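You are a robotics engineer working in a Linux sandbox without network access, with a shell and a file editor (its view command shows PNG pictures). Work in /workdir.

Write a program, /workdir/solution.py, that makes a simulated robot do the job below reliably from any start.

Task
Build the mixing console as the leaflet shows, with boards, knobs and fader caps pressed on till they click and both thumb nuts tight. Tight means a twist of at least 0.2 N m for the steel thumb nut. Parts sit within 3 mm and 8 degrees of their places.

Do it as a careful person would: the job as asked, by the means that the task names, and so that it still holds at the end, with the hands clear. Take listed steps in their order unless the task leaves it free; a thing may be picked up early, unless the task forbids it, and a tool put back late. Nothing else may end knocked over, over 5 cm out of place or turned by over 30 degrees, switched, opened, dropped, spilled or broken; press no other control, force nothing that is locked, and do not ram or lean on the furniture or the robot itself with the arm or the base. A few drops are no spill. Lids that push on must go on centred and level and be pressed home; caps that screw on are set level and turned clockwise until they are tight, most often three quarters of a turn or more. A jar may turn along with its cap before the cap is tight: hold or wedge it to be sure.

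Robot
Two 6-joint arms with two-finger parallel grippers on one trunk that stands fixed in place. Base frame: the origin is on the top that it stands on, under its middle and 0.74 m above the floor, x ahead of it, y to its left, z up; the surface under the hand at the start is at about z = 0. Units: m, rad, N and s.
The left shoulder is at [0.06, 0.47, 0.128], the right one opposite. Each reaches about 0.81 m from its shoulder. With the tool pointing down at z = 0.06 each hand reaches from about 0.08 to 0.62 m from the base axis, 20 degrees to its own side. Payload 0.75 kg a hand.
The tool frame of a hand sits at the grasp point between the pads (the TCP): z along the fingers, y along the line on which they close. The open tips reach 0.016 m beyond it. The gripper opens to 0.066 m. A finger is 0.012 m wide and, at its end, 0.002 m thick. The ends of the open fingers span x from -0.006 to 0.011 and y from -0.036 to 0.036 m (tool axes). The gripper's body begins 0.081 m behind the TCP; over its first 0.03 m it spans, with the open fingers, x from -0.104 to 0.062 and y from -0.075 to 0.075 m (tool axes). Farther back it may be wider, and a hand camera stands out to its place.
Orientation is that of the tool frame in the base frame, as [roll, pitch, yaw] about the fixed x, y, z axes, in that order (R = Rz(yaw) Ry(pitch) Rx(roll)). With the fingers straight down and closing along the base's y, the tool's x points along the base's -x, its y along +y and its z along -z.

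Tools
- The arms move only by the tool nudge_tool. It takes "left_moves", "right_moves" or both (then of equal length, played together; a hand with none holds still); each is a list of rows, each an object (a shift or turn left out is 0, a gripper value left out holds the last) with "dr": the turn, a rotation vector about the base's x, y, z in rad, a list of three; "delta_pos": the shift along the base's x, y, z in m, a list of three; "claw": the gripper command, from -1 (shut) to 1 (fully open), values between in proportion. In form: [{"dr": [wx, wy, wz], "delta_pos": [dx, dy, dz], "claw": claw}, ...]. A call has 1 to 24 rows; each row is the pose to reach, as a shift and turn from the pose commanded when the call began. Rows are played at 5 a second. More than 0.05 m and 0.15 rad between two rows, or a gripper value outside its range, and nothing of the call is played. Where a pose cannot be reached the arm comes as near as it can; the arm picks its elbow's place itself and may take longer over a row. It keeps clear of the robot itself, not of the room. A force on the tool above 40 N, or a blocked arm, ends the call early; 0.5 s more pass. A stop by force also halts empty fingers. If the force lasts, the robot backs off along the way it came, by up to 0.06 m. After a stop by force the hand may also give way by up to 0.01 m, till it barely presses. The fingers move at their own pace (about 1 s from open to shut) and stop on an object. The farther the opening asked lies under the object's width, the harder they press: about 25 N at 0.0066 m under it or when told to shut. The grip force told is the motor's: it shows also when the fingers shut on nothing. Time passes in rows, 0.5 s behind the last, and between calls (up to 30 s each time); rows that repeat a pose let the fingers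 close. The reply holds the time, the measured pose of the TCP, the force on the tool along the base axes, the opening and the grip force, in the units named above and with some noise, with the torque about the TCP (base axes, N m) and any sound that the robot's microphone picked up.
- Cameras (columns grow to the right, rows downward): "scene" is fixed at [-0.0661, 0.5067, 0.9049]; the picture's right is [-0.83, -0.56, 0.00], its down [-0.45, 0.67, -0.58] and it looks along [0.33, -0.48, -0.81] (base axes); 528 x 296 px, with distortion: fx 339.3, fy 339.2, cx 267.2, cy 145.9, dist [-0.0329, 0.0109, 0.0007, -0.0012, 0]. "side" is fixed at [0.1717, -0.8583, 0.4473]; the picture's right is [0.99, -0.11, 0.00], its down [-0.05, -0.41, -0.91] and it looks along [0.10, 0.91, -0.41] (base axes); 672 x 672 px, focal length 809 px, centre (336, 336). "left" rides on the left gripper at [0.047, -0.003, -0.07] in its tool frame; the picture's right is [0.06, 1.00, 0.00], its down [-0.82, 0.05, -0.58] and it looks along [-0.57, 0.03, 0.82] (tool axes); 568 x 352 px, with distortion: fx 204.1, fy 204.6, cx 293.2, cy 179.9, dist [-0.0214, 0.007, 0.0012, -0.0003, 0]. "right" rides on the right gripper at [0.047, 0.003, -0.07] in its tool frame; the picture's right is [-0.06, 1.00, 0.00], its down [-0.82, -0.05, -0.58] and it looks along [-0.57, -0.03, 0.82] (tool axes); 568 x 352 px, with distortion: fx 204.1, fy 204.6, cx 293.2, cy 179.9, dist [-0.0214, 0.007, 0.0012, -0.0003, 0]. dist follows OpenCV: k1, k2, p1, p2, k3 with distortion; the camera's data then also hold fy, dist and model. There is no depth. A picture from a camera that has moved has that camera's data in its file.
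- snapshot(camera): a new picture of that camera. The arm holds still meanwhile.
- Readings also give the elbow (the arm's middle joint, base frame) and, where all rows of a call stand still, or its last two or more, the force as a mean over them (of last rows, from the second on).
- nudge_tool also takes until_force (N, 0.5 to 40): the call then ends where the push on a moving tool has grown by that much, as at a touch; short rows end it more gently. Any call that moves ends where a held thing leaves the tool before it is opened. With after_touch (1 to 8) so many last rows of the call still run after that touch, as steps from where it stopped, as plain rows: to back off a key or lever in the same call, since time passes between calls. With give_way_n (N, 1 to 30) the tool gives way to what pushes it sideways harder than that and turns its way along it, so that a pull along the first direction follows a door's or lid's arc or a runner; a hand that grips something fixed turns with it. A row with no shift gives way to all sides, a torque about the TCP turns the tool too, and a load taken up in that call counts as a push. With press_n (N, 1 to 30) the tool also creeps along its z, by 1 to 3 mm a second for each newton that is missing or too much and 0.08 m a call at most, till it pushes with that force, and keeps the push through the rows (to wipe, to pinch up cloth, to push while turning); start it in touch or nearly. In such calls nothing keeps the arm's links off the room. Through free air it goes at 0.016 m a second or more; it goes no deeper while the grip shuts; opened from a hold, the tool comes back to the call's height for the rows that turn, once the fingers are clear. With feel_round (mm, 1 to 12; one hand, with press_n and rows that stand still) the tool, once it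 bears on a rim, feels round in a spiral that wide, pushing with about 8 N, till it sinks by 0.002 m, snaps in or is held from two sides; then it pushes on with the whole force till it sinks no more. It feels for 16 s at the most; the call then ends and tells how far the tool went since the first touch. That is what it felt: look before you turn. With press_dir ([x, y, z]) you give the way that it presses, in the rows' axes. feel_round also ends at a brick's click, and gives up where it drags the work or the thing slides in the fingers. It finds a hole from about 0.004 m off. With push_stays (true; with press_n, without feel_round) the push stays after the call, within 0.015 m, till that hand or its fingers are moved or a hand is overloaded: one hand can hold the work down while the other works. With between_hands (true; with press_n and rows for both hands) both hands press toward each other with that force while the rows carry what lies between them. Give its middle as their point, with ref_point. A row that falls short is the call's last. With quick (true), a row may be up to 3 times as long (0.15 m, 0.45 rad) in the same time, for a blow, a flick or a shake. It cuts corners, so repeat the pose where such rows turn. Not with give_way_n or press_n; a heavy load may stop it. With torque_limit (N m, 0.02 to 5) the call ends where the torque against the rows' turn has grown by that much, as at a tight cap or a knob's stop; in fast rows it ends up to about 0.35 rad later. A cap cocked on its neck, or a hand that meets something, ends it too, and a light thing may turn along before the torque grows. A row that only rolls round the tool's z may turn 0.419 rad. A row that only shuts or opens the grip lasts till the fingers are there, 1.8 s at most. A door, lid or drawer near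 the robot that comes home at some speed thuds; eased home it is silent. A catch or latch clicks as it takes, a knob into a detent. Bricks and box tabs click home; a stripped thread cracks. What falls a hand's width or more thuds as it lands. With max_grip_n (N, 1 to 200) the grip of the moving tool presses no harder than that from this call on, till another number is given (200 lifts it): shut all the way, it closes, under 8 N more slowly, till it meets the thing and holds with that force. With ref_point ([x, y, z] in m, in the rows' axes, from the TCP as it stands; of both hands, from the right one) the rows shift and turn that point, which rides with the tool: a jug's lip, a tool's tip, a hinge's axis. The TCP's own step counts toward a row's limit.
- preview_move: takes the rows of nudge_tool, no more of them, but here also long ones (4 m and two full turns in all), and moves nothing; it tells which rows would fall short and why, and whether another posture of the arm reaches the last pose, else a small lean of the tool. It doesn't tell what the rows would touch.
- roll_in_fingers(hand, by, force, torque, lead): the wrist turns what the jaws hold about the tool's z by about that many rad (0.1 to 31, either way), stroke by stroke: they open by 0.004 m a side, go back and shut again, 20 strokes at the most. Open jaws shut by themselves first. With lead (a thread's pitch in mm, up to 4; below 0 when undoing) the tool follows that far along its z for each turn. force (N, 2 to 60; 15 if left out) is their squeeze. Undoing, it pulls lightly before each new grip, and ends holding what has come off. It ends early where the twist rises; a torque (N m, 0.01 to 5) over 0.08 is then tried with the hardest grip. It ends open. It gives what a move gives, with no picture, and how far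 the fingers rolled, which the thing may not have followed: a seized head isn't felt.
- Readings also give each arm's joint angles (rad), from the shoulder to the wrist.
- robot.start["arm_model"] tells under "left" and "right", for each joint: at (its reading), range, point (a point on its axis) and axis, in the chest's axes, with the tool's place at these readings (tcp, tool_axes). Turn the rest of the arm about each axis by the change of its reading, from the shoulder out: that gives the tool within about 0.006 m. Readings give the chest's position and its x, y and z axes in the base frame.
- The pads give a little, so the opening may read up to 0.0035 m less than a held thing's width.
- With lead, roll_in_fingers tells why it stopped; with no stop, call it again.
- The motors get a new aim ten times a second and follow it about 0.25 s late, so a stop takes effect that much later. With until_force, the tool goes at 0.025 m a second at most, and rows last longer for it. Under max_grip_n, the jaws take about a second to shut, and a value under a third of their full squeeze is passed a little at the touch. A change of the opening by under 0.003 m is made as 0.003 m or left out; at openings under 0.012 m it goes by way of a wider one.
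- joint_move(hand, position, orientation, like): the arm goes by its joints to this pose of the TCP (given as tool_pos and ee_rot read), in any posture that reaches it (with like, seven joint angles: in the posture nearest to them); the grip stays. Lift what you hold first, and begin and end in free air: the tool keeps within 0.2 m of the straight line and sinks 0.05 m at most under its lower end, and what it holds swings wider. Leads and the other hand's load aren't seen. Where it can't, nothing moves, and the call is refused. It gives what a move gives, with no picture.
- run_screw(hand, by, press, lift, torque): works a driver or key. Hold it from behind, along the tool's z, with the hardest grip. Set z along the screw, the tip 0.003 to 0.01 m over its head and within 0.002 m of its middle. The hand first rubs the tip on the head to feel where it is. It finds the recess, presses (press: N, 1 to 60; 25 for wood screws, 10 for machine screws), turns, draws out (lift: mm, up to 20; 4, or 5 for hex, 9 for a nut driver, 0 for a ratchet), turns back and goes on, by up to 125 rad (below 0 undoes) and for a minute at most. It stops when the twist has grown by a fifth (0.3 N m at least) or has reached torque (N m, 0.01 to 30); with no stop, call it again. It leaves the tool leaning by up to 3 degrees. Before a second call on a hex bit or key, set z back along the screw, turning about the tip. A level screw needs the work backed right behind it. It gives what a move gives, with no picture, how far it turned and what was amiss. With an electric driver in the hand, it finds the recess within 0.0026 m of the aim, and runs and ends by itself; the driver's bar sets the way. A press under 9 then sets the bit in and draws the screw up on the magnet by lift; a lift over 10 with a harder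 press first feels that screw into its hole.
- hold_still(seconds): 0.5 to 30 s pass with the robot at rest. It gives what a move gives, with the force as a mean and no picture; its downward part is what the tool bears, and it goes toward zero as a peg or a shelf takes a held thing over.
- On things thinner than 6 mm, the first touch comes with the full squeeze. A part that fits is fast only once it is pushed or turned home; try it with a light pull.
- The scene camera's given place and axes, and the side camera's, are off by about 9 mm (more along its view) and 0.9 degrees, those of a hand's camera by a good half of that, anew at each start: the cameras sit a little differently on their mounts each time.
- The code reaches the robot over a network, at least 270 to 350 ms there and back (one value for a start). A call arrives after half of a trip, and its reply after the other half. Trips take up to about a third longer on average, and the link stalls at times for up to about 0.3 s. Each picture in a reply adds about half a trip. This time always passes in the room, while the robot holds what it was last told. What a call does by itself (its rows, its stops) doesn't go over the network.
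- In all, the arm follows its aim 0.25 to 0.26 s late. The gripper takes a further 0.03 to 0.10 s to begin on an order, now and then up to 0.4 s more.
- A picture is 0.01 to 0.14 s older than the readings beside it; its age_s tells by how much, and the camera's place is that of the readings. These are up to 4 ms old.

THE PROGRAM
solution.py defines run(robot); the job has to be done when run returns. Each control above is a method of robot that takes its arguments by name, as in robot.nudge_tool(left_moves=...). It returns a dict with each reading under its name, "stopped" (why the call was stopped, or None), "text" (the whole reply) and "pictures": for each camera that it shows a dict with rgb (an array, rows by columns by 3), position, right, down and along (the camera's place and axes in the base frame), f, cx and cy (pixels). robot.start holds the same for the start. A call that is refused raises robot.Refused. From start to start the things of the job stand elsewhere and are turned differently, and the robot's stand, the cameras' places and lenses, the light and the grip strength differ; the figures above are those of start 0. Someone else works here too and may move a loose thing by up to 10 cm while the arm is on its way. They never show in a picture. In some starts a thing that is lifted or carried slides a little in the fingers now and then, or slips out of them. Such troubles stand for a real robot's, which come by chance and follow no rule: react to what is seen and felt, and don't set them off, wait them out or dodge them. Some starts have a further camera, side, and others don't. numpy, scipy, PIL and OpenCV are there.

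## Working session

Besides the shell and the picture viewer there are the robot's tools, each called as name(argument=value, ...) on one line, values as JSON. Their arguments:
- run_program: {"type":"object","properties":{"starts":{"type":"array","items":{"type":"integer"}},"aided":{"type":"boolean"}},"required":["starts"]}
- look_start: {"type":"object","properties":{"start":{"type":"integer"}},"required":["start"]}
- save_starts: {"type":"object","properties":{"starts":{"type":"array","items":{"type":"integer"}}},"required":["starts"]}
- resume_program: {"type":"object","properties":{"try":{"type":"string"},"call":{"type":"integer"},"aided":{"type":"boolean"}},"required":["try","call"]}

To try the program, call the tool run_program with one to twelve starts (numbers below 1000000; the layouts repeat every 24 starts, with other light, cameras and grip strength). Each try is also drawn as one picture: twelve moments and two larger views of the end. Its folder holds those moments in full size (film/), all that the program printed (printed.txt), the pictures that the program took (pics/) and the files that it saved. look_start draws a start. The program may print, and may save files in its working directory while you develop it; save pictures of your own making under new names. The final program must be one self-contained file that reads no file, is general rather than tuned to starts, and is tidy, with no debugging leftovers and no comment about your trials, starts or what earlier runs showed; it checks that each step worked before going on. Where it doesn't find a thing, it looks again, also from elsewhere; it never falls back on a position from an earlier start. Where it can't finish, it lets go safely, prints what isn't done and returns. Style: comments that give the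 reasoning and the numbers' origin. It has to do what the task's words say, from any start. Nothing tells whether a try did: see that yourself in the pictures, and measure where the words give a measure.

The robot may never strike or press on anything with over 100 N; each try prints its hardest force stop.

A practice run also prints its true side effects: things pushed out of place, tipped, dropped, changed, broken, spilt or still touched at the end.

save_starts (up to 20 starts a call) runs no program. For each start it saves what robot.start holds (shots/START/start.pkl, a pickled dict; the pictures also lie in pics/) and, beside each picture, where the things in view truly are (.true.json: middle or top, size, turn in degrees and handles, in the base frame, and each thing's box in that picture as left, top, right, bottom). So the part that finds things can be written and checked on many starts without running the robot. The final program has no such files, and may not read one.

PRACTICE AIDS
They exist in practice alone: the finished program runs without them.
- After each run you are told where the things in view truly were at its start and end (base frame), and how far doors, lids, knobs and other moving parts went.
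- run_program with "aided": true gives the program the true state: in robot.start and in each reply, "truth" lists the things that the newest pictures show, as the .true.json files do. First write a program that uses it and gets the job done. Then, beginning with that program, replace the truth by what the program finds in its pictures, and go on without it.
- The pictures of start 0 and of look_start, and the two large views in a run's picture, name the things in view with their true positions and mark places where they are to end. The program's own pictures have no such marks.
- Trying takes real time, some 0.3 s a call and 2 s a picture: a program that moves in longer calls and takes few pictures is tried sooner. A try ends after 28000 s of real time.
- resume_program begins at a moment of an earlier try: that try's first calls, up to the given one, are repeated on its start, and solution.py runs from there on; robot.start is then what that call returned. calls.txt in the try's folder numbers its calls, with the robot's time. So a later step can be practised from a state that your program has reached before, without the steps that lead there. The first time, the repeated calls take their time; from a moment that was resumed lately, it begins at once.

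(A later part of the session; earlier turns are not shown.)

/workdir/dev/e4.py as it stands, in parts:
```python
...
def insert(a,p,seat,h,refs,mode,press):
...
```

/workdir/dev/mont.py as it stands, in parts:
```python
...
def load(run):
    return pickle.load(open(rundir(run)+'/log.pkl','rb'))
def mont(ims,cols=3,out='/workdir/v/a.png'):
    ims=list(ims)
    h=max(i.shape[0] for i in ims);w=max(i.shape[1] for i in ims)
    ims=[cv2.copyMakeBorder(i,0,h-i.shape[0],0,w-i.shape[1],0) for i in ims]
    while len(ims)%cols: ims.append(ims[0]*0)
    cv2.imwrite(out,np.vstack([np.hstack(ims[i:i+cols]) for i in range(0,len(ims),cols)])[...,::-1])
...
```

```bash
cd /workdir; cat src/g_belief.py src/h_motion.py src/i_sight.py
```

```text
# ---------------------------------------------------------------------------
# What is known of all poses: one Kalman filter over a tree of frames. The
# arms' own errors are in it too, so each picture of a part corrects both.
# ---------------------------------------------------------------------------

class Belief:
    def __init__(self):
        self.nodes, self.covariance = [], np.zeros((0, 0))

    def add(self, node):
        self.nodes.append(node)
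        self.covariance = np.pad(self.covariance, (0, 6))
        return slice(len(self.covariance) - 6, len(self.covariance))

    def relate(self, node, viewer):
        """A node's pose in another's frame (None: the room's), and its slopes by all unknowns."""
        frame, slopes = node.locate()
        if viewer is not None:
            origin, own = viewer.locate()
            frame = inverse(origin) @ frame
            slopes = slopes - adjoint(inverse(frame)) @ own
        return frame, slopes

    def expect(self, node, viewer):
        frame, slopes = self.relate(node, viewer)
        return frame, slopes @ self.covariance @ slopes.T

    def learn(self, node, viewer, fit):
        """Takes in a fitted pose. The second round mends what the first got wrong by being linear."""
        total = np.zeros(len(self.covariance))
        for _ in range(2):
            frame, slopes = self.relate(node, viewer)
            cross = self.covariance @ slopes.T
            doubt = slopes @ cross + fit.inexact
            gain = cross @ np.linalg.inv(np.eye(6) + fit.information @ doubt)
            miss = twist_of(inverse(fit.frame) @ frame) - slopes @ total
            change = gain @ (fit.pull - fit.information @ miss) - total
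            for other in self.nodes:
                other.correct(change[other.slot])
            total += change
        self.covariance -= gain @ fit.information @ cross.T
        self.covariance = (self.covariance + self.covariance.T) / 2


class Node:
    """A frame with an uncertain pose in its parent's frame (None: the room's)."""

    def __init__(self, belief, frame, covariance, parent=None):
        self.belief, self.slot = belief, belief.add(self)
        self.reset(frame, covariance, parent)

    def reset(self, frame, covariance, parent=None):
        self.frame, self.parent = frame, parent
        self.belief.covariance[self.slot] = self.belief.covariance[:, self.slot] = 0
        self.loosen(covariance)

    def loosen(self, covariance):
        self.belief.covariance[self.slot, self.slot] += covariance

    def hang_on(self, parent):
        """Changes the parent, but neither the pose in the room nor what is known of it."""
        self.frame, slopes = self.belief.relate(self, parent)
        self.parent, covariance = parent, self.belief.covariance
        covariance[self.slot] = slopes @ covariance
        covariance[:, self.slot] = covariance @ slopes.T

    def correct(self, change):
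        self.frame = self.frame @ twist(change)

    def own_slopes(self):
        return np.eye(6)

    def locate(self):
        if self.parent is None:
            origin, slopes = np.eye(4), np.zeros((6, len(self.belief.covariance)))
        else:
            origin, slopes = self.parent.locate()
            slopes = adjoint(inverse(self.frame)) @ slopes
        slopes[:, self.slot] += self.own_slopes()
        return origin @ self.frame, slopes

    @property
    def pose(self):
        return self.frame if self.parent is None else self.parent.pose @ self.frame


class Joints(Node):
    """From shoulder to tool. Its unknowns are the errors of the six joint readings."""

    def __init__(self, belief, parent):
        # The tool is 2 to 6 degrees off its reading, and most of that is in the wrist.
        super().__init__(belief, np.eye(4), np.diag(np.array([1.1, 0.8, 0.8, 2.5, 1.8, 3.2]) * DEG) ** 2, parent)
        self.errors = np.array([0, 0.5, 0, 0, 0, 0]) * DEG  # the shoulder gives under the arm's weight
        self.turn_to(np.zeros(6))

    def turn_to(self, readings):
        self.readings = readings
        self.frame, self.screws = forward(readings + self.errors)

    def correct(self, change):
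        self.errors = self.errors + change
        self.turn_to(self.readings)

    def own_slopes(self):
        return self.screws


class Flex(Node):
    """What the joint errors leave unexplained. It holds only near where it was seen."""

    SIZE = spread([0.25, 0.25, 0.25], 0.55)

    def __init__(self, belief, parent):
        super().__init__(belief, np.eye(4), self.SIZE, parent)

    def fade(self, way):
        kept = np.exp(-(way + MM) / 0.1)
        self.frame = twist(kept * twist_of(self.frame))
        self.belief.covariance[self.slot] *= kept
        self.belief.covariance[:, self.slot] *= kept
        self.loosen((1 - kept ** 2) * self.SIZE)


# ---------------------------------------------------------------------------
# Moving an arm. Each joint is a spring between its aim and where it is, with
# friction. So the arm keeps count of its aims and learns their bias, and the
# rows of a call are the steps from the old aims' pose to the new ones'.
# ---------------------------------------------------------------------------

# The hand cameras' nominal mounts, from the robot's description.
MOUNTS = {"left": twist(np.array([-0.4894, -0.4620, 1.4603, 0.0472, -0.0028, -0.0701])),
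          "right": twist(np.array([-0.4686, -0.4978, 1.5754, 0.0472, 0.0028, -0.0701]))}
DOWN = np.diag([-1.0, 1.0, -1.0])  # fingers down, camera on the robot's side
FULL_OPENING, TIP = 0.066, 0.0165  # the tips reach this far beyond the TCP
STIFFNESS = np.array([43, 265, 227, 78, 37, 10.4])  # N m a rad, from motor torque against lag
SLACK = np.array([2.5, 20, 5.5, 3, 4, 3.5]) * 1e-3  # rad that an aim leads a sliding joint


def sag(angles):
    """How far the joints hang below their aims: up to 30 mrad in the shoulder at full reach."""
    return np.eye(6)[1] * 0.08 * (norm(forward(angles)[0][:2, 3]) - 0.18)


class Setback(Exception):
    """A step didn't work, and has to be begun again."""


class Link:
    """Makes the robot's calls, and hands each reply to both arms."""

    def __init__(self, robot):
        self.robot, self.arms = robot, []

    def call(self, name, **arguments):
        try:
            reply = getattr(self.robot, name)(**arguments)
        except self.robot.Refused as refusal:
            raise Setback(f"{name} was refused: {refusal}")
        if "time_s" in reply:
            for arm in self.arms:
                arm.take_reply(reply)
        return reply


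class Arm:
    def __init__(self, link, belief, hand):
        self.link, self.hand, start = link, hand, link.robot.start
        self.shoulder = np.add(start["arm_model"][hand]["point"][1], start["chest position"])
        self.base = Node(belief, pose(self.shoulder), spread([0.35, 0.35, 0.05], [4, 4, 2]))
        self.joints = Joints(belief, self.base)
        self.tool = Flex(belief, self.joints)
        self.camera = Node(belief, MOUNTS[hand], spread(0.4, [3, 3, 7]), self.tool)
        self.picture_offsets = []
        link.arms.append(self)
        self.take_reply(start)
        self.bias = -sag(self.joints.readings)  # aim less reading, without load or friction
        self.aims = self.joints.readings + self.bias

    # Readings

    def take_reply(self, reply):
        axes = Rotation.from_euler("xyz", reply[f"{self.hand}_ee_rot"]).as_matrix()
        self.take_reading(pose(reply[f"{self.hand}_tool_pos"] - self.shoulder, axes))
        self.opening = reply[f"{self.hand}_opening"]
        self.force = np.array(reply.get(f"{self.hand}_mean force", reply[f"{self.hand}_force"]))
        self.torque = np.array(reply[f"{self.hand}_ft_torque"])

    def take_reading(self, reading):
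        """Finds the joint angles for a read pose, which is finer than the angles as read."""
        before, self.reading, angles = self.joints.frame, reading, backward(reading)
        if angles is not None:
            self.joints.turn_to(angles)
        moved = twist_of(inverse(before) @ self.joints.frame)
        if norm(moved) > 0.003:
            self.tool.fade(norm(moved[3:]) + 0.1 * norm(moved[:3]))

    def take_picture(self, picture):
        """The arm creeps between calls, so its pose is read anew from the camera's place.

        That place differs from the arm's own readings by a small steady offset.
        """
        axes = Rotation.from_matrix(np.array([picture["right"], picture["down"], picture["along"]]).T)
        read = pose(picture["position"] - self.shoulder, axes.as_matrix()) @ inverse(MOUNTS[self.hand])
        self.picture_offsets.append(step_between(read, self.reading))
        self.take_reading(stepped(read, np.median(self.picture_offsets, axis=0)))
        self.tool.fade(0)
        return View(picture)

    # Reach

    def angles_for(self, goal):
        """The joint readings at which the tool truly is at goal, or None."""
        angles = backward(inverse(self.base.frame) @ goal @ inverse(self.tool.frame))
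        return None if angles is None else angles - self.joints.errors

    def margin(self, goal):
        """How far (rad) the joints stay from their ends and from a straight elbow or wrist."""
        angles = self.angles_for(goal)
        if angles is None:
            return -1.0
        return min((angles - JOINT_LOW).min(), (JOINT_HIGH - angles).min(), angles[2] - 0.45, angles[4] - 0.3)

    def turns_to(self, goal):
        angles = self.angles_for(goal)
        if angles is None:
            raise Setback(f"a pose is out of the {self.hand} arm's reach")
        return angles - self.joints.readings

    # Moves

    def play(self, poses, openings=(), **options):
        """One call, with a row for each pose that is aimed at."""
        start, rows = forward(self.aims)[0], []
        for aim in poses:
            step = step_between(start, aim)
            rows.append({"dr": step[:3].tolist(), "delta_pos": step[3:].tolist()})
        for row, opening in zip(rows, openings):
            row["claw"] = float(np.clip(2 * opening / FULL_OPENING - 1, -1, 1))
        reply = self.link.call("nudge_tool", **{f"{self.hand}_moves": rows}, **options)
        self.aims = self.joints.readings + self.bias if reply["stopped"] else backward(poses[-1])
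        trail(self, reply)  #DEV
        return reply

    def way_to(self, aims, pace):
        """Poses along a straight way to new aims, pace metres apart at most."""
        start = forward(self.aims)[0][:3, 3]
        shift = forward(aims)[0][:3, 3] - start
        count = max(1, int(np.ceil(norm(shift) / pace)))
        while True:
            # Turning as the joints would keeps the wrist's roll within its range.
            poses = [pose(start + share * shift, forward(self.aims + share * (aims - self.aims))[0][:3, :3])
                     for share in np.linspace(0, 1, count + 1)]
            widest = max(norm(step_between(a, b)[:3]) for a, b in zip(poses, poses[1:]))
            if widest < 0.14:
                return poses[1:]
            count = int(np.ceil(count * widest / 0.135))

    def aim_at(self, aims, pace, rest=0, opening=None):
        poses = self.way_to(aims, pace)
        poses += poses[-1:] * rest
        for first in range(0, len(poses), 22):  # less than half a turn fits into one call
            reply = self.play(poses[first:first + 22], () if opening is None else [opening])
            if reply["stopped"]:
                raise Setback(f"the {self.hand} arm stopped: {reply['stopped']}")
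        return reply

    def lead_for(self, turns):
        """Each aim's lead over its joint: all the slack for a turn, unchanged for none."""
        lead = np.clip(self.aims - self.joints.readings - self.bias, -SLACK, SLACK)
        return lead + np.minimum(np.abs(turns) / 0.004, 1) * (np.sign(turns) * SLACK - lead)

    def turn_joints(self, turns, pace, rest=0, opening=None, free=True):
        """In free air, what the joints lag beyond their slack is taken for bias."""
        start = self.joints.readings
        lead = self.lead_for(turns)
        self.bias = self.bias + sag(start) - sag(start + turns)
        reply = self.aim_at(start + turns + self.bias + lead, pace, rest, opening)
        if free:
            moved = self.joints.readings - start
            lead = self.lead_for(np.sign(moved) * np.maximum(np.abs(moved) - 0.002, 0))  # less the readings' noise
            self.bias = self.aims - self.joints.readings - lead
        return reply

    def move(self, goal, pace=0.03, rest=1, opening=None, free=True):
        """Goes straight to goal at pace metres a row, then rests for some rows."""
        return self.turn_joints(self.turns_to(goal), pace, rest, opening, free)

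    def creep(self, goal, point, free=True):
        """A small, exact move of a point (in the tool's frame), at the cost of a slight lean.

        Waist and elbow stay as they are: they stick and jump, and on long levers.
        """
        axes, lever = np.kron(np.eye(2), self.tool.pose[:3, :3]), pose(point)
        screws = axes @ adjoint(inverse(lever)) @ self.joints.screws
        turns, used = np.zeros(6), [1, 3, 4, 5]
        turns[used] = np.linalg.solve(screws[2:, used], step_between(self.tool.pose @ lever, goal @ lever)[2:])
        return self.turn_joints(turns, 0.02, free=free)

    def bear(self, force, point, rest=1):
        """Leans a point, which is in touch, on its support with a force (room's axes)."""
        force = self.tool.pose[:3, :3].T @ force
        give = self.joints.screws.T @ np.r_[np.cross(point, force), force] / STIFFNESS
        return self.aim_at(self.joints.readings + self.bias + give + SLACK * np.clip(give / 0.002, -1, 1), 0.008, rest)

    def set_opening(self, opening):
        return self.aim_at(self.aims, 0.01, opening=opening)


# ---------------------------------------------------------------------------
# Keeping track of the parts.
# ---------------------------------------------------------------------------

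MAT = (115, 140, 122)


class Part(Node):
    def __init__(self, belief, kind, shape, colour=None):
        super().__init__(belief, np.eye(4), np.zeros((6, 6)))
        self.kind, self.shape, self.colour = kind, shape, colour
        self.name = f"{colour} {kind}" if colour else kind
        self.found = False
        self.leeway = None  # how it may slide unseen


class Sight:
    def __init__(self, link, belief):
        self.link, self.belief = link, belief
        self.parts = [Part(belief, "case", case_shape()), Part(belief, "plate", plate_shape()),
                      Part(belief, "meter", meter_shape())]
        for name, colour in COLOURS.items():
            self.parts += [Part(belief, "board", board_shape(colour), name),
                           Part(belief, "cap", cap_shape(colour), name), Part(belief, "knob", knob_shape())]
        self.parts += [Part(belief, "nut", nut_shape()) for _ in STUDS]

    def check_mount(self, arm, view):
        """Finds how the camera sits on the hand from where it sees the fingers."""
        frame, covariance = self.belief.expect(arm.tool, arm.camera)

        def make_trace(tool):
            return finger_trace(view, tool, arm.opening)

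        start = search(view, make_trace, frame, covariance)
        fit = fit_edges(view, make_trace, start, frame, covariance + spread(0.1, 0.3), (12, 6, 3))
        note("mount", arm.hand, fit.share, fit.count)  #DEV
        if fit.share > 0.6:
            self.belief.learn(arm.tool, arm.camera, fit)
        return fit.share > 0.6

    def snap(self, arm):
        return arm.take_picture(self.link.call("snapshot", camera=arm.hand)["pictures"][arm.hand])

    def look(self, arm, parts):
        view = self.snap(arm)
        hide_fingers(view, inverse(arm.camera.frame), arm.opening)
        fits = [self.track(arm, view, part) for part in parts]
        show(view, fits, parts)  #DEV
        return fits

    def neighbours(self, arm, part, frame):
        """The other parts that may hide a part or lie behind it, in the camera's frame."""
        camera, middle, result = inverse(arm.camera.pose), apply(frame, part.shape.centre), []
        for other in self.parts:
            if other.found and other is not part:
                seen = camera @ other.pose
                centre = apply(seen, other.shape.centre)
                apart = norm(centre / norm(centre) - middle / norm(middle))
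                if apart < 1.2 * (other.shape.radius / norm(centre) + part.shape.radius / norm(middle)):
                    result.append((other.shape, seen))
        return result

    def fit(self, arm, view, part, frame, covariance):
        others = self.neighbours(arm, part, frame)

        def make_trace(guess):
            return trace(view, part.shape, guess, others, MAT)

        start = search(view, make_trace, frame, covariance)
        fit = fit_edges(view, make_trace, start, frame, 2 * covariance + spread(0.3, 0.5))
        # Blur makes a thing seem up to half a pixel larger or smaller, and so nearer or farther.
        eye = inverse(fit.frame)[:3, 3]
        error = 0.4 * norm(eye) / (view.focal[0] * part.shape.radius)
        fit.inexact = fit.inexact + spread(1.5 * error / DEG, 0)
        fit.inexact[3:, 3:] += np.outer(eye, eye) * error ** 2
        fit.moved = twist_of(inverse(frame) @ fit.frame)  #DEV
        return fit

    def track(self, arm, view, part):
        """Finds a part where it is expected or, if it has slid, nearby."""
        frame, covariance = self.belief.expect(part, arm.camera)
        fit, leeway = self.fit(arm, view, part, frame, covariance), part.leeway
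        if fit.count < 12:
            return fit
        if leeway is not None:
            slid = fit.evidence(frame, covariance + leeway) - fit.evidence(frame, covariance) > 2
            if slid or fit.share < 0.7:
                wider = self.fit(arm, view, part, frame, covariance + leeway)
                if wider.count >= 20 and wider.share > max(0.7, fit.share + (-0.03 if slid else 0.1)):
                    note("  SLID", part.name, slid, fit.share, wider.share, wider.moved * U)  #DEV
                    part.loosen(leeway)
                    fit = wider
        if fit.share > 0.6:
            self.belief.learn(part, arm.camera, fit)
        return fit
```

```bash
cd /workdir; cat dev/dbg.py dev/e6.py dev/e7.py dev/mock.py dev/mock0.py dev/lib.py dev/mont.py dev/ovc.py
```

```text
# ---- development helpers ----
import os, pickle, time, traceback, io, sys, json
np.set_printoptions(precision=1, suppress=True, linewidth=220)
cv2.setNumThreads(1)
U = np.r_[[1 / DEG] * 3, [1e3] * 3]
class DBG: n = 0; truth = None; t = 0; log = []
def note(*a):
    print(f"[{DBG.n} {DBG.t:.0f}s]", *[round(float(x), 2) if isinstance(x, (float, np.floating)) else x for x in a], file=open("notes.txt", "a"))
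def show(view, fits, parts, sc=2):
    im = cv2.resize(view.rgb, None, fx=sc, fy=sc, interpolation=cv2.INTER_CUBIC)
    for f in fits:
        if not hasattr(f, 'dev'): continue
        px, ac = f.dev['edges'].locate(view, f.frame)
        for p, m in zip(px, f.dev['matched']): cv2.circle(im, tuple(int(v) for v in np.rint(((p + .5) * sc - .5) * 8)), 7, (0, 255, 255) if m else (255, 0, 255), -1, cv2.LINE_AA, 3)
    os.makedirs('ov', exist_ok=True); cv2.imwrite(f'ov/{DBG.n}.jpg', im[..., ::-1])
    note('  look', *[f"{p.name} {f.share:.2f}/{f.count} {f.moved * U};" for f, p in zip(fits, parts) if f.count])
class Spy:
    def __init__(s, robot): s.r = robot; s.start = robot.start; s.Refused = robot.Refused; DBG.truth = robot.start.get('truth')
    def __getattr__(s, name):
        def f(**k):
            r = getattr(s.r, name)(**k); DBG.n += 1; DBG.t = r.get('time_s', DBG.t)
            if r.get('truth'): DBG.truth = r['truth']
            with open('log.pk', 'ab') as o: pickle.dump((DBG.n, name, k, r), o)
            return r
        return f
def kind_of(n):
    for k, v in (('case', 'case'), ('face', 'plate'), ('board', 'board'), ('meter', 'meter'), ('cap', 'cap'), ('knob', 'knob'), ('nut', 'nut')):
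        if k in n: return v, (n.split()[0] if v in ('board', 'cap') else None)
def true_pose(t):
    T = pose([t['centre'][0], t['centre'][1], t['foot_top_z'][0]], yaw=t['yaw'] * DEG)
    return T @ pose([0, -.0015, 0]) if 'case' in t['name'] else T
def check(part, tag=''):
    if not DBG.truth: return
    c = apply(part.pose, part.shape.centre + ([0, .0015, 0] if part.kind == 'case' else 0))
    T = [t for t in DBG.truth if kind_of(t['name']) == (part.kind, part.colour)]
    if not T: return
    t = min(T, key=lambda t: norm(t['centre'] - c))
    note('  CHECK', tag, part.name, 'est', c * 1e3, 'true-est', (t['centre'] - c) * 1e3, 'yaw', yaw_of(part.pose) / DEG, t['yaw'], 'tilt', tilt_of(part.pose) / DEG, t['tilt'], t['foot_top_z'])
def said(r):
    keys = ('time_s', 'left_', 'right_', 'chest', 'left joints', 'right joints')
    note('  SAID', r['stopped'], '|', ' / '.join(l for l in r['text'].split('\n') if l and not l.startswith(keys))[:600], {k: v for k, v in r.items() if not k.startswith(keys) and k not in ('text', 'pictures', 'truth', 'stopped')})
def trail(a, r):
    with open('trail.pk', 'ab') as o: pickle.dump(dict(n=DBG.n, h=a.hand, aims=a.aims, q=a.joints.readings, bias=a.bias, tool=a.tool.pose, F=a.force, M=a.torque, op=a.opening), o)
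    if r['stopped'] or r.get('heard') or 'short' in r['text']: said(r)
class X: pass
def setup(robot):
    robot=Spy(robot); X.link=Link(robot); X.belief=Belief(); X.arms={h:Arm(X.link,X.belief,h) for h in HANDS}; X.sight=S=Sight(X.link,X.belief)
    for t in robot.start['truth']:
        p=[p for p in S.parts if (p.kind,p.colour)==kind_of(t['name']) and not p.found][0]; p.found=True
        p.reset(true_pose(t),spread([.05,.05,1],[1,1,.1])); p.leeway=spread([0,0,5],[4,4,0])
    for h,a in X.arms.items():
        S.check_mount(a,a.take_picture(robot.start['pictures'][h]))
    X.case=part('case'); X.plate=part('plate'); X.case.leeway=spread([0,0,1],[3,3,0])
    park(X.arms['left'])
    for h,sg in (('right',-1),('left',1)):
        a=X.arms[h]
        for yaw,op in ((0,.04),(-sg*1.2,.066)):
            a.move(pose(X.case.pose[:3,3]+[0,sg*.07,.15],turn(UP*yaw)@DOWN),opening=op,rest=3)
            v=S.snap(a); S.check_mount(a,v); hide_fingers(v,inverse(a.camera.frame),a.opening); show(v,[S.track(a,v,X.case)],[X.case])
        park(a)
def part(name,i=0): return [p for p in X.sight.parts if p.name==name][i]
def park(a): a.move(pose([.25,np.sign(a.shoulder[1])*.33,.2],DOWN))
def grip(x,y,tip,yaw,lean=0): return pose(np.array([x,y,tip])*MM,turn(UP*yaw*DEG)@DOWN@turn([0,lean*DEG,0]))@pose(-UP*TIP)
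def near(p,r=.12): return [o for o in X.sight.parts if o.found and o is not p and o.parent is None and norm(o.pose[:2,3]-p.pose[:2,3])<r+o.shape.radius and o.kind in('board','case','plate')]
def high(T,z=.13): return raised(T,z-T[2,3])
def settle(a,goal,point,tol,tries=6):
    for i in range(tries):
        m=step_between(a.tool.pose@pose(point),goal@pose(point))
        if norm(m[3:5])<tol and m[5]>-.001 and abs(m[2])<.5*DEG: break
        a.creep(raised(goal,-max(m[5],0)),point)
        note('   creep',m*U,'->',step_between(a.tool.pose@pose(point),goal@pose(point))*U)
def pick(a,p,g,width,lift=.04):
    S=X.sight; note('PICK',p.name,a.hand,a.margin(p.pose@g))
    a.move(high(p.pose@g,.11),opening=.066); S.look(a,near(p)+[p])
    a.move(raised(p.pose@g,.04)); S.look(a,near(p)+[p])
    a.move(raised(p.pose@g,.014),pace=.01,opening=min(.066,width+.016)); a.move(raised(p.pose@g,.005),pace=.01)
    settle(a,p.pose@g,UP*TIP,.001); S.look(a,[p]); check(p,'before')
    r=a.set_opening(0); note('opening',a.opening*1e3,r[a.hand+'_finger_force'])
    p.hang_on(a.tool); A=adjoint(inverse(p.frame)@pose(UP*TIP)); p.loosen(A@spread([2,2,2],[.5,1,.5])@A.T); p.leeway=A@spread([1,5,1],[3,.3,3])@A.T
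    S.look(a,[p]); check(p,'shut'); note('inhand',twist_of(p.frame@g)*U)
    a.move(raised(a.tool.pose,lift),pace=.01); p.loosen(A@spread([6,4,1] if p.kind=='plate' else [1,2,1],[.3,.3,.3])@A.T)
    S.look(a,[p]); check(p,'lifted'); note('inhand',twist_of(p.frame@g)*U,a.force,a.opening*1e3)
def carry(a,p,seat,h,refs):
    S=X.sight; goal=lambda z:raised(seat(),z)@inverse(p.frame)
    note('CARRY',a.margin(goal(0)),a.margin(high(goal(0),.11)))
    a.move(high(a.tool.pose,.11)); a.move(high(goal(0),.11)); S.look(a,refs+[p]); check(p,'over')
    a.move(goal(h+.02),pace=.01); S.look(a,refs+[p]); note('inhand',p.frame[:3,3]*1e3)
def state(a,p,seat,tag):
    d=twist_of(inverse(seat())@p.pose); note(tag,'part-seat',d*U,'F',a.force,'op',a.opening*1e3); return d[5]
def attempt(a,p,seat,h,refs,off,wig=None,look=False):
    goal=lambda z:seat()@pose([off[0]*MM,off[1]*MM,z])@inverse(p.frame); pt=p.frame[:3,3]; note('TRY',p.name,off)
    a.move(goal(h+.008),pace=.01)
    if look: X.sight.look(a,refs+[p])
    a.creep(goal(h+.004),pt); settle(a,goal(h+.0015),pt,.0004); state(a,p,seat,' hover')
    for z in (-.0015,-.004): a.creep(goal(h+z),pt,free=False); d=state(a,p,seat,' step')
    if d>h-.002:
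        a.bear(-UP*3,pt); d=state(a,p,seat,' bear')
        if d>h-.002 and wig:
            base=a.aims.copy(); C=np.diag(1/STIFFNESS); J=(np.kron(np.eye(2),a.tool.pose[:3,:3])@adjoint(inverse(pose(pt)))@a.joints.screws)[3:]
            for F in wig:
                rows=[]
                for t in np.arange(16)*np.pi/4:
                    u=np.array([np.cos(t),np.sin(t),0]); g=C@J.T@u*F; g[3:5]+=np.linalg.solve(J[:2,3:5],u[:2]*.002); rows.append(forward(base+g)[0])
                a.play(rows+[forward(base)[0]]); d=state(a,p,seat,f' wiggle {F}')
                if d<h-.002: break
    check(p); return d<h-.002,goal
def trials(a,p,seat,h,refs,offs,wig):
    for i,off in enumerate(offs):
        ok,goal=attempt(a,p,seat,h,refs,off,wig,i%2==0); note('RESULT',p.name,off,ok)
        a.move(raised(a.tool.pose,.008),pace=.01,free=False); a.move(goal(h+.016),pace=.01)
def finish(a,p,seat,h,refs,forces):
    for off in ((0,0),(0,0),(1,0),(0,1),(-1,0),(0,-1)):
        ok,goal=attempt(a,p,seat,h,refs,off,(.5,1),True)
        if ok: break
        a.move(raised(a.tool.pose,.008),pace=.01,free=False); a.move(goal(h+.016),pace=.01)
    else: raise Setback('not in')
    d=state(a,p,seat,' in')
    for i in range(8):
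        a.move(goal(max(d-.004,-.001)),free=False); d0,d=d,state(a,p,seat,' down')
        if d0-d<.001: break
    for F in forces: a.bear(-UP*F,p.frame[:3,3],2); state(a,p,seat,f' press {F}')
    check(p)
def let_go(a,p,seat,refs,parent):
    p.hang_on(parent); p.leeway=None; a.set_opening(min(.066,a.opening+.014)); state(a,p,seat,'open'); p.loosen(spread(2,1.5))
    a.move(raised(a.tool.pose,.04),pace=.01); a.set_opening(.066); X.sight.look(a,refs+[p]); state(a,p,seat,'after'); check(p); a.move(high(a.tool.pose,.11))
def ring(*rs): return [(r*x,r*y) for r in rs for x,y in((1,0),(0,1),(-1,0),(0,-1))]
def do(a,p,g,w,seat,h,refs,offs,forces,parent,wig=(.3,.8,1.5)):
    pick(a,p,g,w,.07 if p.kind=='plate' else .04); carry(a,p,seat,h,refs); trials(a,p,seat,h,refs,offs,wig); finish(a,p,seat,h,refs,forces)
    if p.kind=='nut': screw(a,p,seat)
    let_go(a,p,seat,refs,parent)
def roll(a,to,step=.4,**k):
    n=int(np.ceil(abs(to-a.aims[5])/step)); angs=np.linspace(a.aims[5],to,n+1)[1:]; m=int(3/step)
    for i in range(0,n,m):
        r=a.play([forward(np.r_[a.aims[:5],x])[0] for x in angs[i:i+m]],**k)
        note('  roll',(a.aims-a.joints.readings)*1e3,a.joints.readings[5],a.tool.pose[:3,3]*1e3,'F',a.force,'M',a.torque*100,a.opening*1e3)
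        if r['stopped']: return True
def screw(a,p,seat):
    p.hang_on(X.case)
    for i in range(9):
        a.set_opening(.034); roll(a,-2.8); a.set_opening(0); stop=roll(a,2.8,.4 if i<5 else .2,torque_limit=.25); check(p,f'stroke {i}')
        if stop: break
    for i in range(8): roll(a,a.aims[5]+.015)
    roll(a,a.joints.readings[5]); check(p)
def run(robot):
    s=int(os.getcwd().split('start')[-1]); setup(robot); R=X.arms['right']; L=X.arms['left']; C=X.case
    at=lambda p,*v:(lambda:p.pose@pose(np.array(v)*MM))
    def tr(*a,**k):
        try: do(*a,**k)
        except Setback as e:
            note('SETBACK',e)
            for a in X.arms.values():
                a.set_opening(.05); a.move(high(a.tool.pose,.11))
                for p in X.sight.parts:
                    if p.parent is a.tool: p.hang_on(None); p.found=False
    F=(4,8,12,16,20,24,28,0)
    def board(c,offs): tr(R,part(c+' board'),grip(0,2,4.5,90),.012,at(C,LANES[c],BOARD_Y,BOARD_LEVEL),.009,[C],offs,F,C)
    def cap(c,offs,yaw=90,w=.014,flip=0):
        b=part(c+' board'); p=part(c+' cap')
        if flip: p.frame=p.frame@pose(yaw=np.pi)
        tr(R,p,grip(0,0,4,yaw),w,at(b,0,LEVER_Y,20),.010,[C,b],offs,F,b)
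    if s==2:
        tr(R,part('meter'),grip(0,0,10,90),.048,at(C,0,METER_Y,FLOOR),.0057,[C],[(0,0)]*3+ring(.8,1.6),(3,0),C); board('blue',[(0,0)]*2+ring(1,2))
    if s==3:
        board('green',[]); cap('green',[(0,0)]*2+ring(1,2),flip=1); park(R); b=part('green board'); p=part('knob'); p.frame=pose(p.frame[:3,3],yaw=yaw_of(C.pose))
        tr(L,p,grip(0,0,5,90),.018,at(b,0,SHAFT_Y,20),.012,[C,b],[(0,0)]*2+ring(1,2),F,b)
    if s==20:
        tr(L,X.plate,grip(-103,-18,18,90),.010,at(C,0,0,PLATE_LEVEL),.020,[C],[(0,0)]+ring(1.5),(0,),C,wig=None); park(L)
        p=part('nut',1); p.frame=pose(p.frame[:3,3],yaw=yaw_of(C.pose))
        tr(R,p,grip(0,0,5,90),.026,at(C,100,-58,36),.012,[C,X.plate],[(0,0)]*2+ring(1,2),(3,),C)
FK=lambda q: forward(q)[0]
SHO={'left':np.array([.06,.47,.128]),'right':np.array([.06,-.47,.128])}
class A:
    def __init__(s,robot,h):
        s.r,s.h=robot,h; s.take(robot.start); s.aim=pose(s.T[:3,3]+[0,0,.005],DOWN); s.log=[]
    def take(s,r):
        s.T=pose(r[s.h+'_tool_pos']-SHO[s.h],Rotation.from_euler('xyz',r[s.h+'_ee_rot']).as_matrix()); s.q=backward(s.T); s.rep=r
    def rows(s,Ts):
        out=[]
        for T in Ts:
            st=step_between(s.aim,T); out.append({'dr':st[:3].tolist(),'delta_pos':st[3:].tolist()})
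        s.aim=Ts[-1]; return out
    def line(s,T,pace=.03):
        st=step_between(s.aim,T); n=max(1,int(np.ceil(max(norm(st[3:])/pace,norm(st[:3])/.13))))
        return [stepped(s.aim,st*k/n) for k in range(1,n+1)]
def both(robot,arms,Ts,tag,claw=None,**k):
    n=max(len(t) for t in Ts); Ts=[t+t[-1:]*(n-len(t)) for t in Ts]
    mv={a.h+'_moves':a.rows(t) for a,t in zip(arms,Ts)}
    if claw is not None:
        for m in mv.values(): m[0]['claw']=claw
    r=robot.nudge_tool(**mv,**k)
    for a in arms: a.take(r); a.log.append((tag,backward(a.aim),a.q,r))
    if r['stopped']: print(tag,r['stopped'])
    return r
def run(robot):
    arms=[A(robot,h) for h in HANDS]; t0=time.time()
    P=[pose(np.array([.30,.16,.15])-SHO['left'],DOWN),pose(np.array([.36,-.03,.13])-SHO['right'],turn(UP*2.)@DOWN)]
    P[0]=pose(np.array([.45,.36,.12])-SHO['left'],DOWN)
    both(robot,arms[:1],[arms[0].line(P[0])],'go'); both(robot,arms,[a.line(p) for a,p in zip(arms,P)],'go')
    q0=[backward(a.aim) for a in arms]; S=np.array([2.5,22,5.5,3,4,3.5])*1e-3
    rng=np.random.default_rng(0); x=np.zeros(6)
    for i in range(120):
        rest=1+i//40
        d=rng.uniform(-1,1,6)*.009-.3*x
        if i%2: d*=[0,1,0,1,1,1]
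        x+=d; lead=np.sign(d)*S
        both(robot,arms,[[FK(q+x+lead)]*(1+rest)+[FK(q+x)] for q in q0],f'p{rest}')
    print('pulse',time.time()-t0)
    pickle.dump([a.log for a in arms],open('fr.pk','wb'))
# kinematic mock with a crude renderer: catches crashes, no physics
import sys,runpy,os,json
from lib import *
exec(open('/workdir/dev/dbg.py').read())
class R:
    class Refused(Exception): pass
    def __init__(s,n):
        s.start=pickle.load(open(f'/workdir/shots/{n}/start.pkl','rb')); s.T={h:toolpose(s.start,h) for h in HANDS}; s.op={h:.066 for h in HANDS}
        s.start['truth']=json.load(open(f'/workdir/shots/{n}/pics/000_side.true.json'))['things']
    def snapshot(s,camera):
        p=dict(s.start['pictures'][camera])
        if camera in HANDS: C=s.T[camera]@MOUNTS[camera]; p.update(position=C[:3,3],right=C[:3,0],down=C[:3,1],along=C[:3,2],rgb=p['rgb']*0+100)
        return dict(pictures={camera:p},stopped=None,text='')
    def nudge_tool(s,**k):
        r=dict(s.start); r['stopped']=None; r['pictures']={}
        for h in HANDS:
            if h+'_moves' in k:
                m=k[h+'_moves']; assert 1<=len(m)<=24,len(m); json.dumps(k); Ts=[s.T[h]]+[stepped(s.T[h],np.r_[x['dr'],x['delta_pos']]) for x in m]
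                for a,b in zip(Ts,Ts[1:]):
                    st=step_between(a,b); assert norm(st[3:])<=.05 and norm(st[:3])<=.419,st
                s.T[h]=Ts[-1]
            r[h+'_tool_pos']=s.T[h][:3,3]; r[h+'_ee_rot']=Rotation.from_matrix(s.T[h][:3,:3]).as_euler('xyz')
        return r
for n in sys.argv[1:]:
    os.system(f'rm -rf /tmp/m_start{n}; mkdir /tmp/m_start{n}'); os.chdir(f'/tmp/m_start{n}'); runpy.run_path('/workdir/solution.py')['run'](R(n)); print('ok')
# minimal mock: only checks that a motion experiment runs
import sys,runpy,os
from lib import *
class R:
    class Refused(Exception): pass
    def __init__(s):
        s.start=pickle.load(open('/workdir/shots/1/start.pkl','rb')); s.T={h:toolpose(s.start,h) for h in HANDS}
    def nudge_tool(s,**k):
        r=dict(s.start); r['stopped']=None; r['pictures']={}
        for h in HANDS:
            if h+'_moves' in k:
                m=k[h+'_moves']; assert 1<=len(m)<=24,len(m); Ts=[s.T[h]]+[stepped(s.T[h],np.r_[x['dr'],x['delta_pos']]) for x in m]
                for a,b in zip(Ts,Ts[1:]):
                    st=step_between(a,b); assert norm(st[3:])<=.05 and norm(st[:3])<=.42,st
                s.T[h]=Ts[-1]
            r[h+'_tool_pos']=s.T[h][:3,3]; r[h+'_ee_rot']=Rotation.from_matrix(s.T[h][:3,:3]).as_euler('xyz')
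        return r
os.makedirs('/tmp/m_start1',exist_ok=True); os.chdir('/tmp/m_start1'); runpy.run_path('/workdir/solution.py')['run'](R()); print('ok')
import os
os.environ["OMP_NUM_THREADS"]=os.environ["OPENBLAS_NUM_THREADS"]="1"
import sys,glob,os,pickle
sys.path.insert(0,'/workdir/dev')
from mont import *
for f in sorted(glob.glob('/workdir/src/[a-y]_*.py')): exec(compile(open(f).read(),f,'exec'))
np.set_printoptions(precision=3,suppress=True,linewidth=200)
from scipy.optimize import least_squares
def campose(p):
    R=np.array([p['right'],p['down'],p['along']]).T; u,_,v=np.linalg.svd(R); return pose(p['position'],u@v)
def toolpose(r,h): return pose(r[h+'_tool_pos'],Rotation.from_euler('xyz',r[h+'_ee_rot']).as_matrix())
SH={'left':np.array([.06,.47,.128]),'right':np.array([.06,-.47,.128])}
U=np.r_[[1/DEG]*3,[1e3]*3]
import pickle,cv2,sys,numpy as np,glob
def rundir(run):
    a=str(run).split('.')
    return glob.glob(f'/workdir/runs/{int(a[0]):03d}_'+('start'+a[1] if len(a)>1 else '*'))[0]
def load(run):
    return pickle.load(open(rundir(run)+'/log.pkl','rb'))
def mont(ims,cols=3,out='/workdir/v/a.png'):
    ims=list(ims)
    h=max(i.shape[0] for i in ims);w=max(i.shape[1] for i in ims)
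    ims=[cv2.copyMakeBorder(i,0,h-i.shape[0],0,w-i.shape[1],0) for i in ims]
    while len(ims)%cols: ims.append(ims[0]*0)
    cv2.imwrite(out,np.vstack([np.hstack(ims[i:i+cols]) for i in range(0,len(ims),cols)])[...,::-1])
if __name__=='__main__':
    L=load(sys.argv[1]); idx=eval(sys.argv[2]); cols=int(sys.argv[3]); sc=float(sys.argv[4]); rot=len(sys.argv)>5
    ims=[]
    for i in idx:
        im=cv2.resize(L['pics'][i]['rgb'],None,fx=sc,fy=sc,interpolation=cv2.INTER_CUBIC)
        if rot: im=im[::-1,::-1].copy()
        cv2.putText(im,f"{i} {L['pics'][i]['tag']}",(5,15),0,.5,(255,0,255)); ims.append(im)
    mont(ims,cols)
def calls(run):
    out=[]
    with open(rundir(run)+'/log.pk','rb') as f:
        while True:
            try: out.append(pickle.load(f))
            except Exception: return out
# cropped overlays round the fingers: python3 dev/ovc.py cols run:idx,...
from mont import *
ims=[]
for a in sys.argv[2:]:
    run,idx=a.split(':')
    for i in idx.split(','):
        im=cv2.imread(f'{rundir(run)}/ov/{i}.jpg')
        if im is None: print('no',i); continue
        im=im[140:460,400:780,::-1].copy(); cv2.putText(im,f'{run}:{i}',(5,15),0,.5,(255,0,255)); ims.append(im)
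mont(ims,int(sys.argv[1]))
```

```bash
cd /workdir; ls runs shots v | head -80; python3 - <<'E'
import sys; sys.path.insert(0,'dev')
from lib import *
ims=[]
for s in (0,7,23):
    st=pickle.load(open(f'shots/{s}/start.pkl','rb'))
    print(s,{k:v['rgb'].shape for k,v in st['pictures'].items()}, st['pictures']['scene']['position'])
    ims+=[st['pictures'][k]['rgb'] for k in ('scene','left','right')]
mont(ims,3)
E
```

```text
runs:
004_start0
005_start0
006_start2
006_start20
006_start3
006_start7
007_start2
007_start20
008_start0
008_start2
008_start20
008_start3
009_start1
009_start4
009_start5
009_start9
010_start1
010_start9
011_start2
011_start20
011_start3
012_start1

shots:
0
1
10
11
119
12
13
14
15
16
17
18
19
2
20
21
22
23
24
25
3
37
4
45
47
5
6
7
71
8
9
95

v:
a.png
b.png
lay.png
m_left.png
m_scene.png
m_side.png
0 {'scene': (296, 528, 3), 'right': (352, 568, 3), 'left': (352, 568, 3), 'side': (672, 672, 3)} [-0.066  0.507  0.905]
7 {'scene': (296, 528, 3), 'right': (352, 568, 3), 'left': (352, 568, 3), 'side': (672, 672, 3)} [-0.093  0.206  1.067]
23 {'scene': (296, 528, 3), 'right': (352, 568, 3), 'left': (352, 568, 3), 'side': (672, 672, 3)} [ 0.371 -0.098  1.096]
```

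View /workdir/v/a.png

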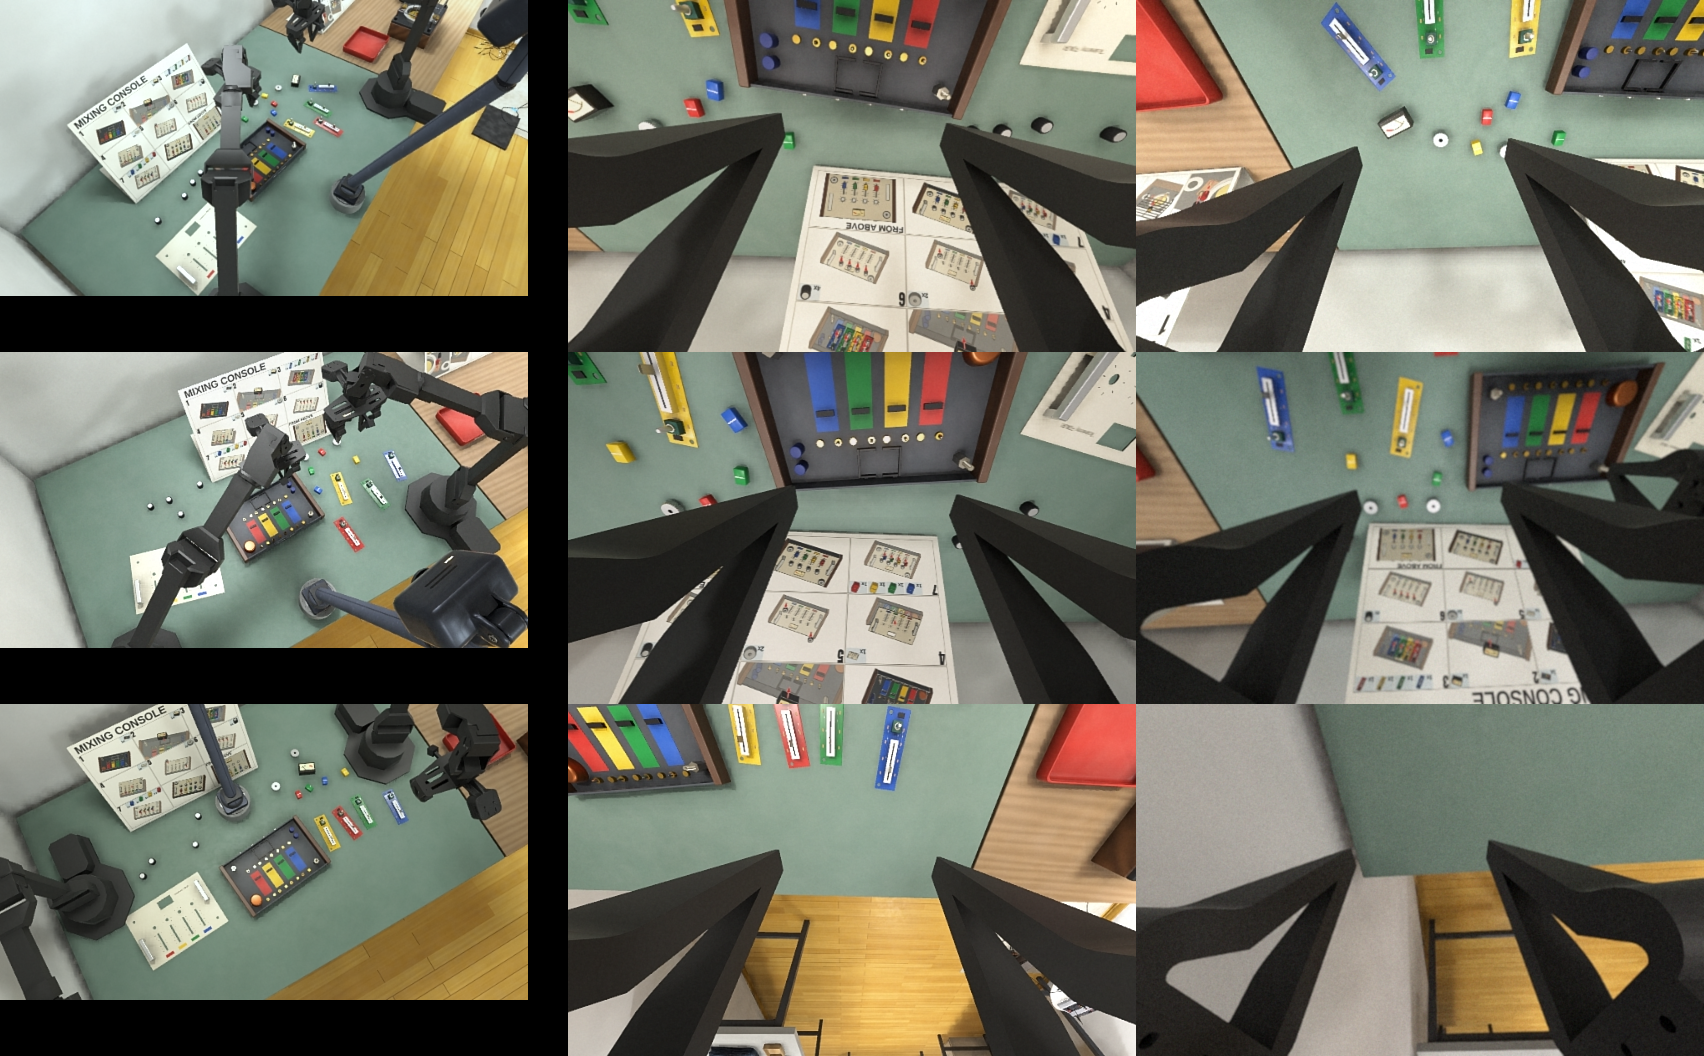

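```bash
cd /workdir; grep -l "left the tool" runs/*/notes.txt runs/*/printed.txt runs/*/calls.txt; grep -h -B7 -A6 "left the tool" runs/*/notes.txt runs/*/printed.txt | cut -c1-260 | head -40; python3 - <<'E'
import json
for c in ('left','right','scene'):
    t=json.load(open(f'/workdir/shots/7/pics/000_{c}.true.json'))
    print(c,len(t['things']),[x['name'] for x in t['things']])
print(t['things'][0], [k for k in t if k!='things'])
E
```

```text
runs/008_start0/printed.txt
[64 93s]   look nut 0.49/68 [ 6.4 -0.9  0.  -0.9  0.3  1.5];
[64 93s]   CHECK shut nut est [ 423.5 -269.1    7. ] true-est [ 1.5  1.1 -0. ] yaw -97.53 -78.0 tilt 0.02 0 [0.0, 0.014]
[64 93s] inhand [ 0.4 -0.  -0.  -0.3 -0.9  1.7]
[66 96s]   look nut 0.51/68 [ 7.6 -0.1 -0.1 -1.   0.5  1.8];
[66 96s]   CHECK lifted nut est [ 421.2 -271.    40.8] true-est [0.8 1.  0.2] yaw -97.46 -78.0 tilt 1.22 1 [0.033, 0.048]
[66 96s] inhand [ 0.4 -0.  -0.  -0.3 -0.9  1.7] [-0.6 -0.1 -4.7] 24.4
[66 96s] CARRY 0.79 0.91
[67 98s] SETBACK the right arm stopped: stopped in row 4 (right hand): the held thing left the tool; the commanded pose is now the measured one
left 16 ['console case', 'needle meter', 'faceplate', 'red channel board', 'yellow channel board', 'green channel board', 'blue channel board', 'steel thumb nut', 'steel thumb nut', 'red fader cap', 'console knob', 'yellow fader cap', 'console knob', 'green fader cap', 'console knob', 'blue fader cap']
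right 16 ['console case', 'needle meter', 'faceplate', 'red channel board', 'yellow channel board', 'green channel board', 'blue channel board', 'steel thumb nut', 'steel thumb nut', 'red fader cap', 'console knob', 'yellow fader cap', 'console knob', 'green fader cap', 'console knob', 'blue fader cap']
scene 16 ['console case', 'needle meter', 'faceplate', 'red channel board', 'yellow channel board', 'green channel board', 'blue channel board', 'steel thumb nut', 'steel thumb nut', 'red fader cap', 'console knob', 'yellow fader cap', 'console knob', 'green fader cap', 'console knob', 'blue fader cap']
{'name': 'console case', 'centre': [0.27, -0.005, 0.024], 'size': [0.266, 0.168, 0.048], 'yaw': -87.0, 'tilt': 0, 'foot_top_z': [0.0, 0.048], 'box': [226, 121, 325, 211]} ['time_s']
```

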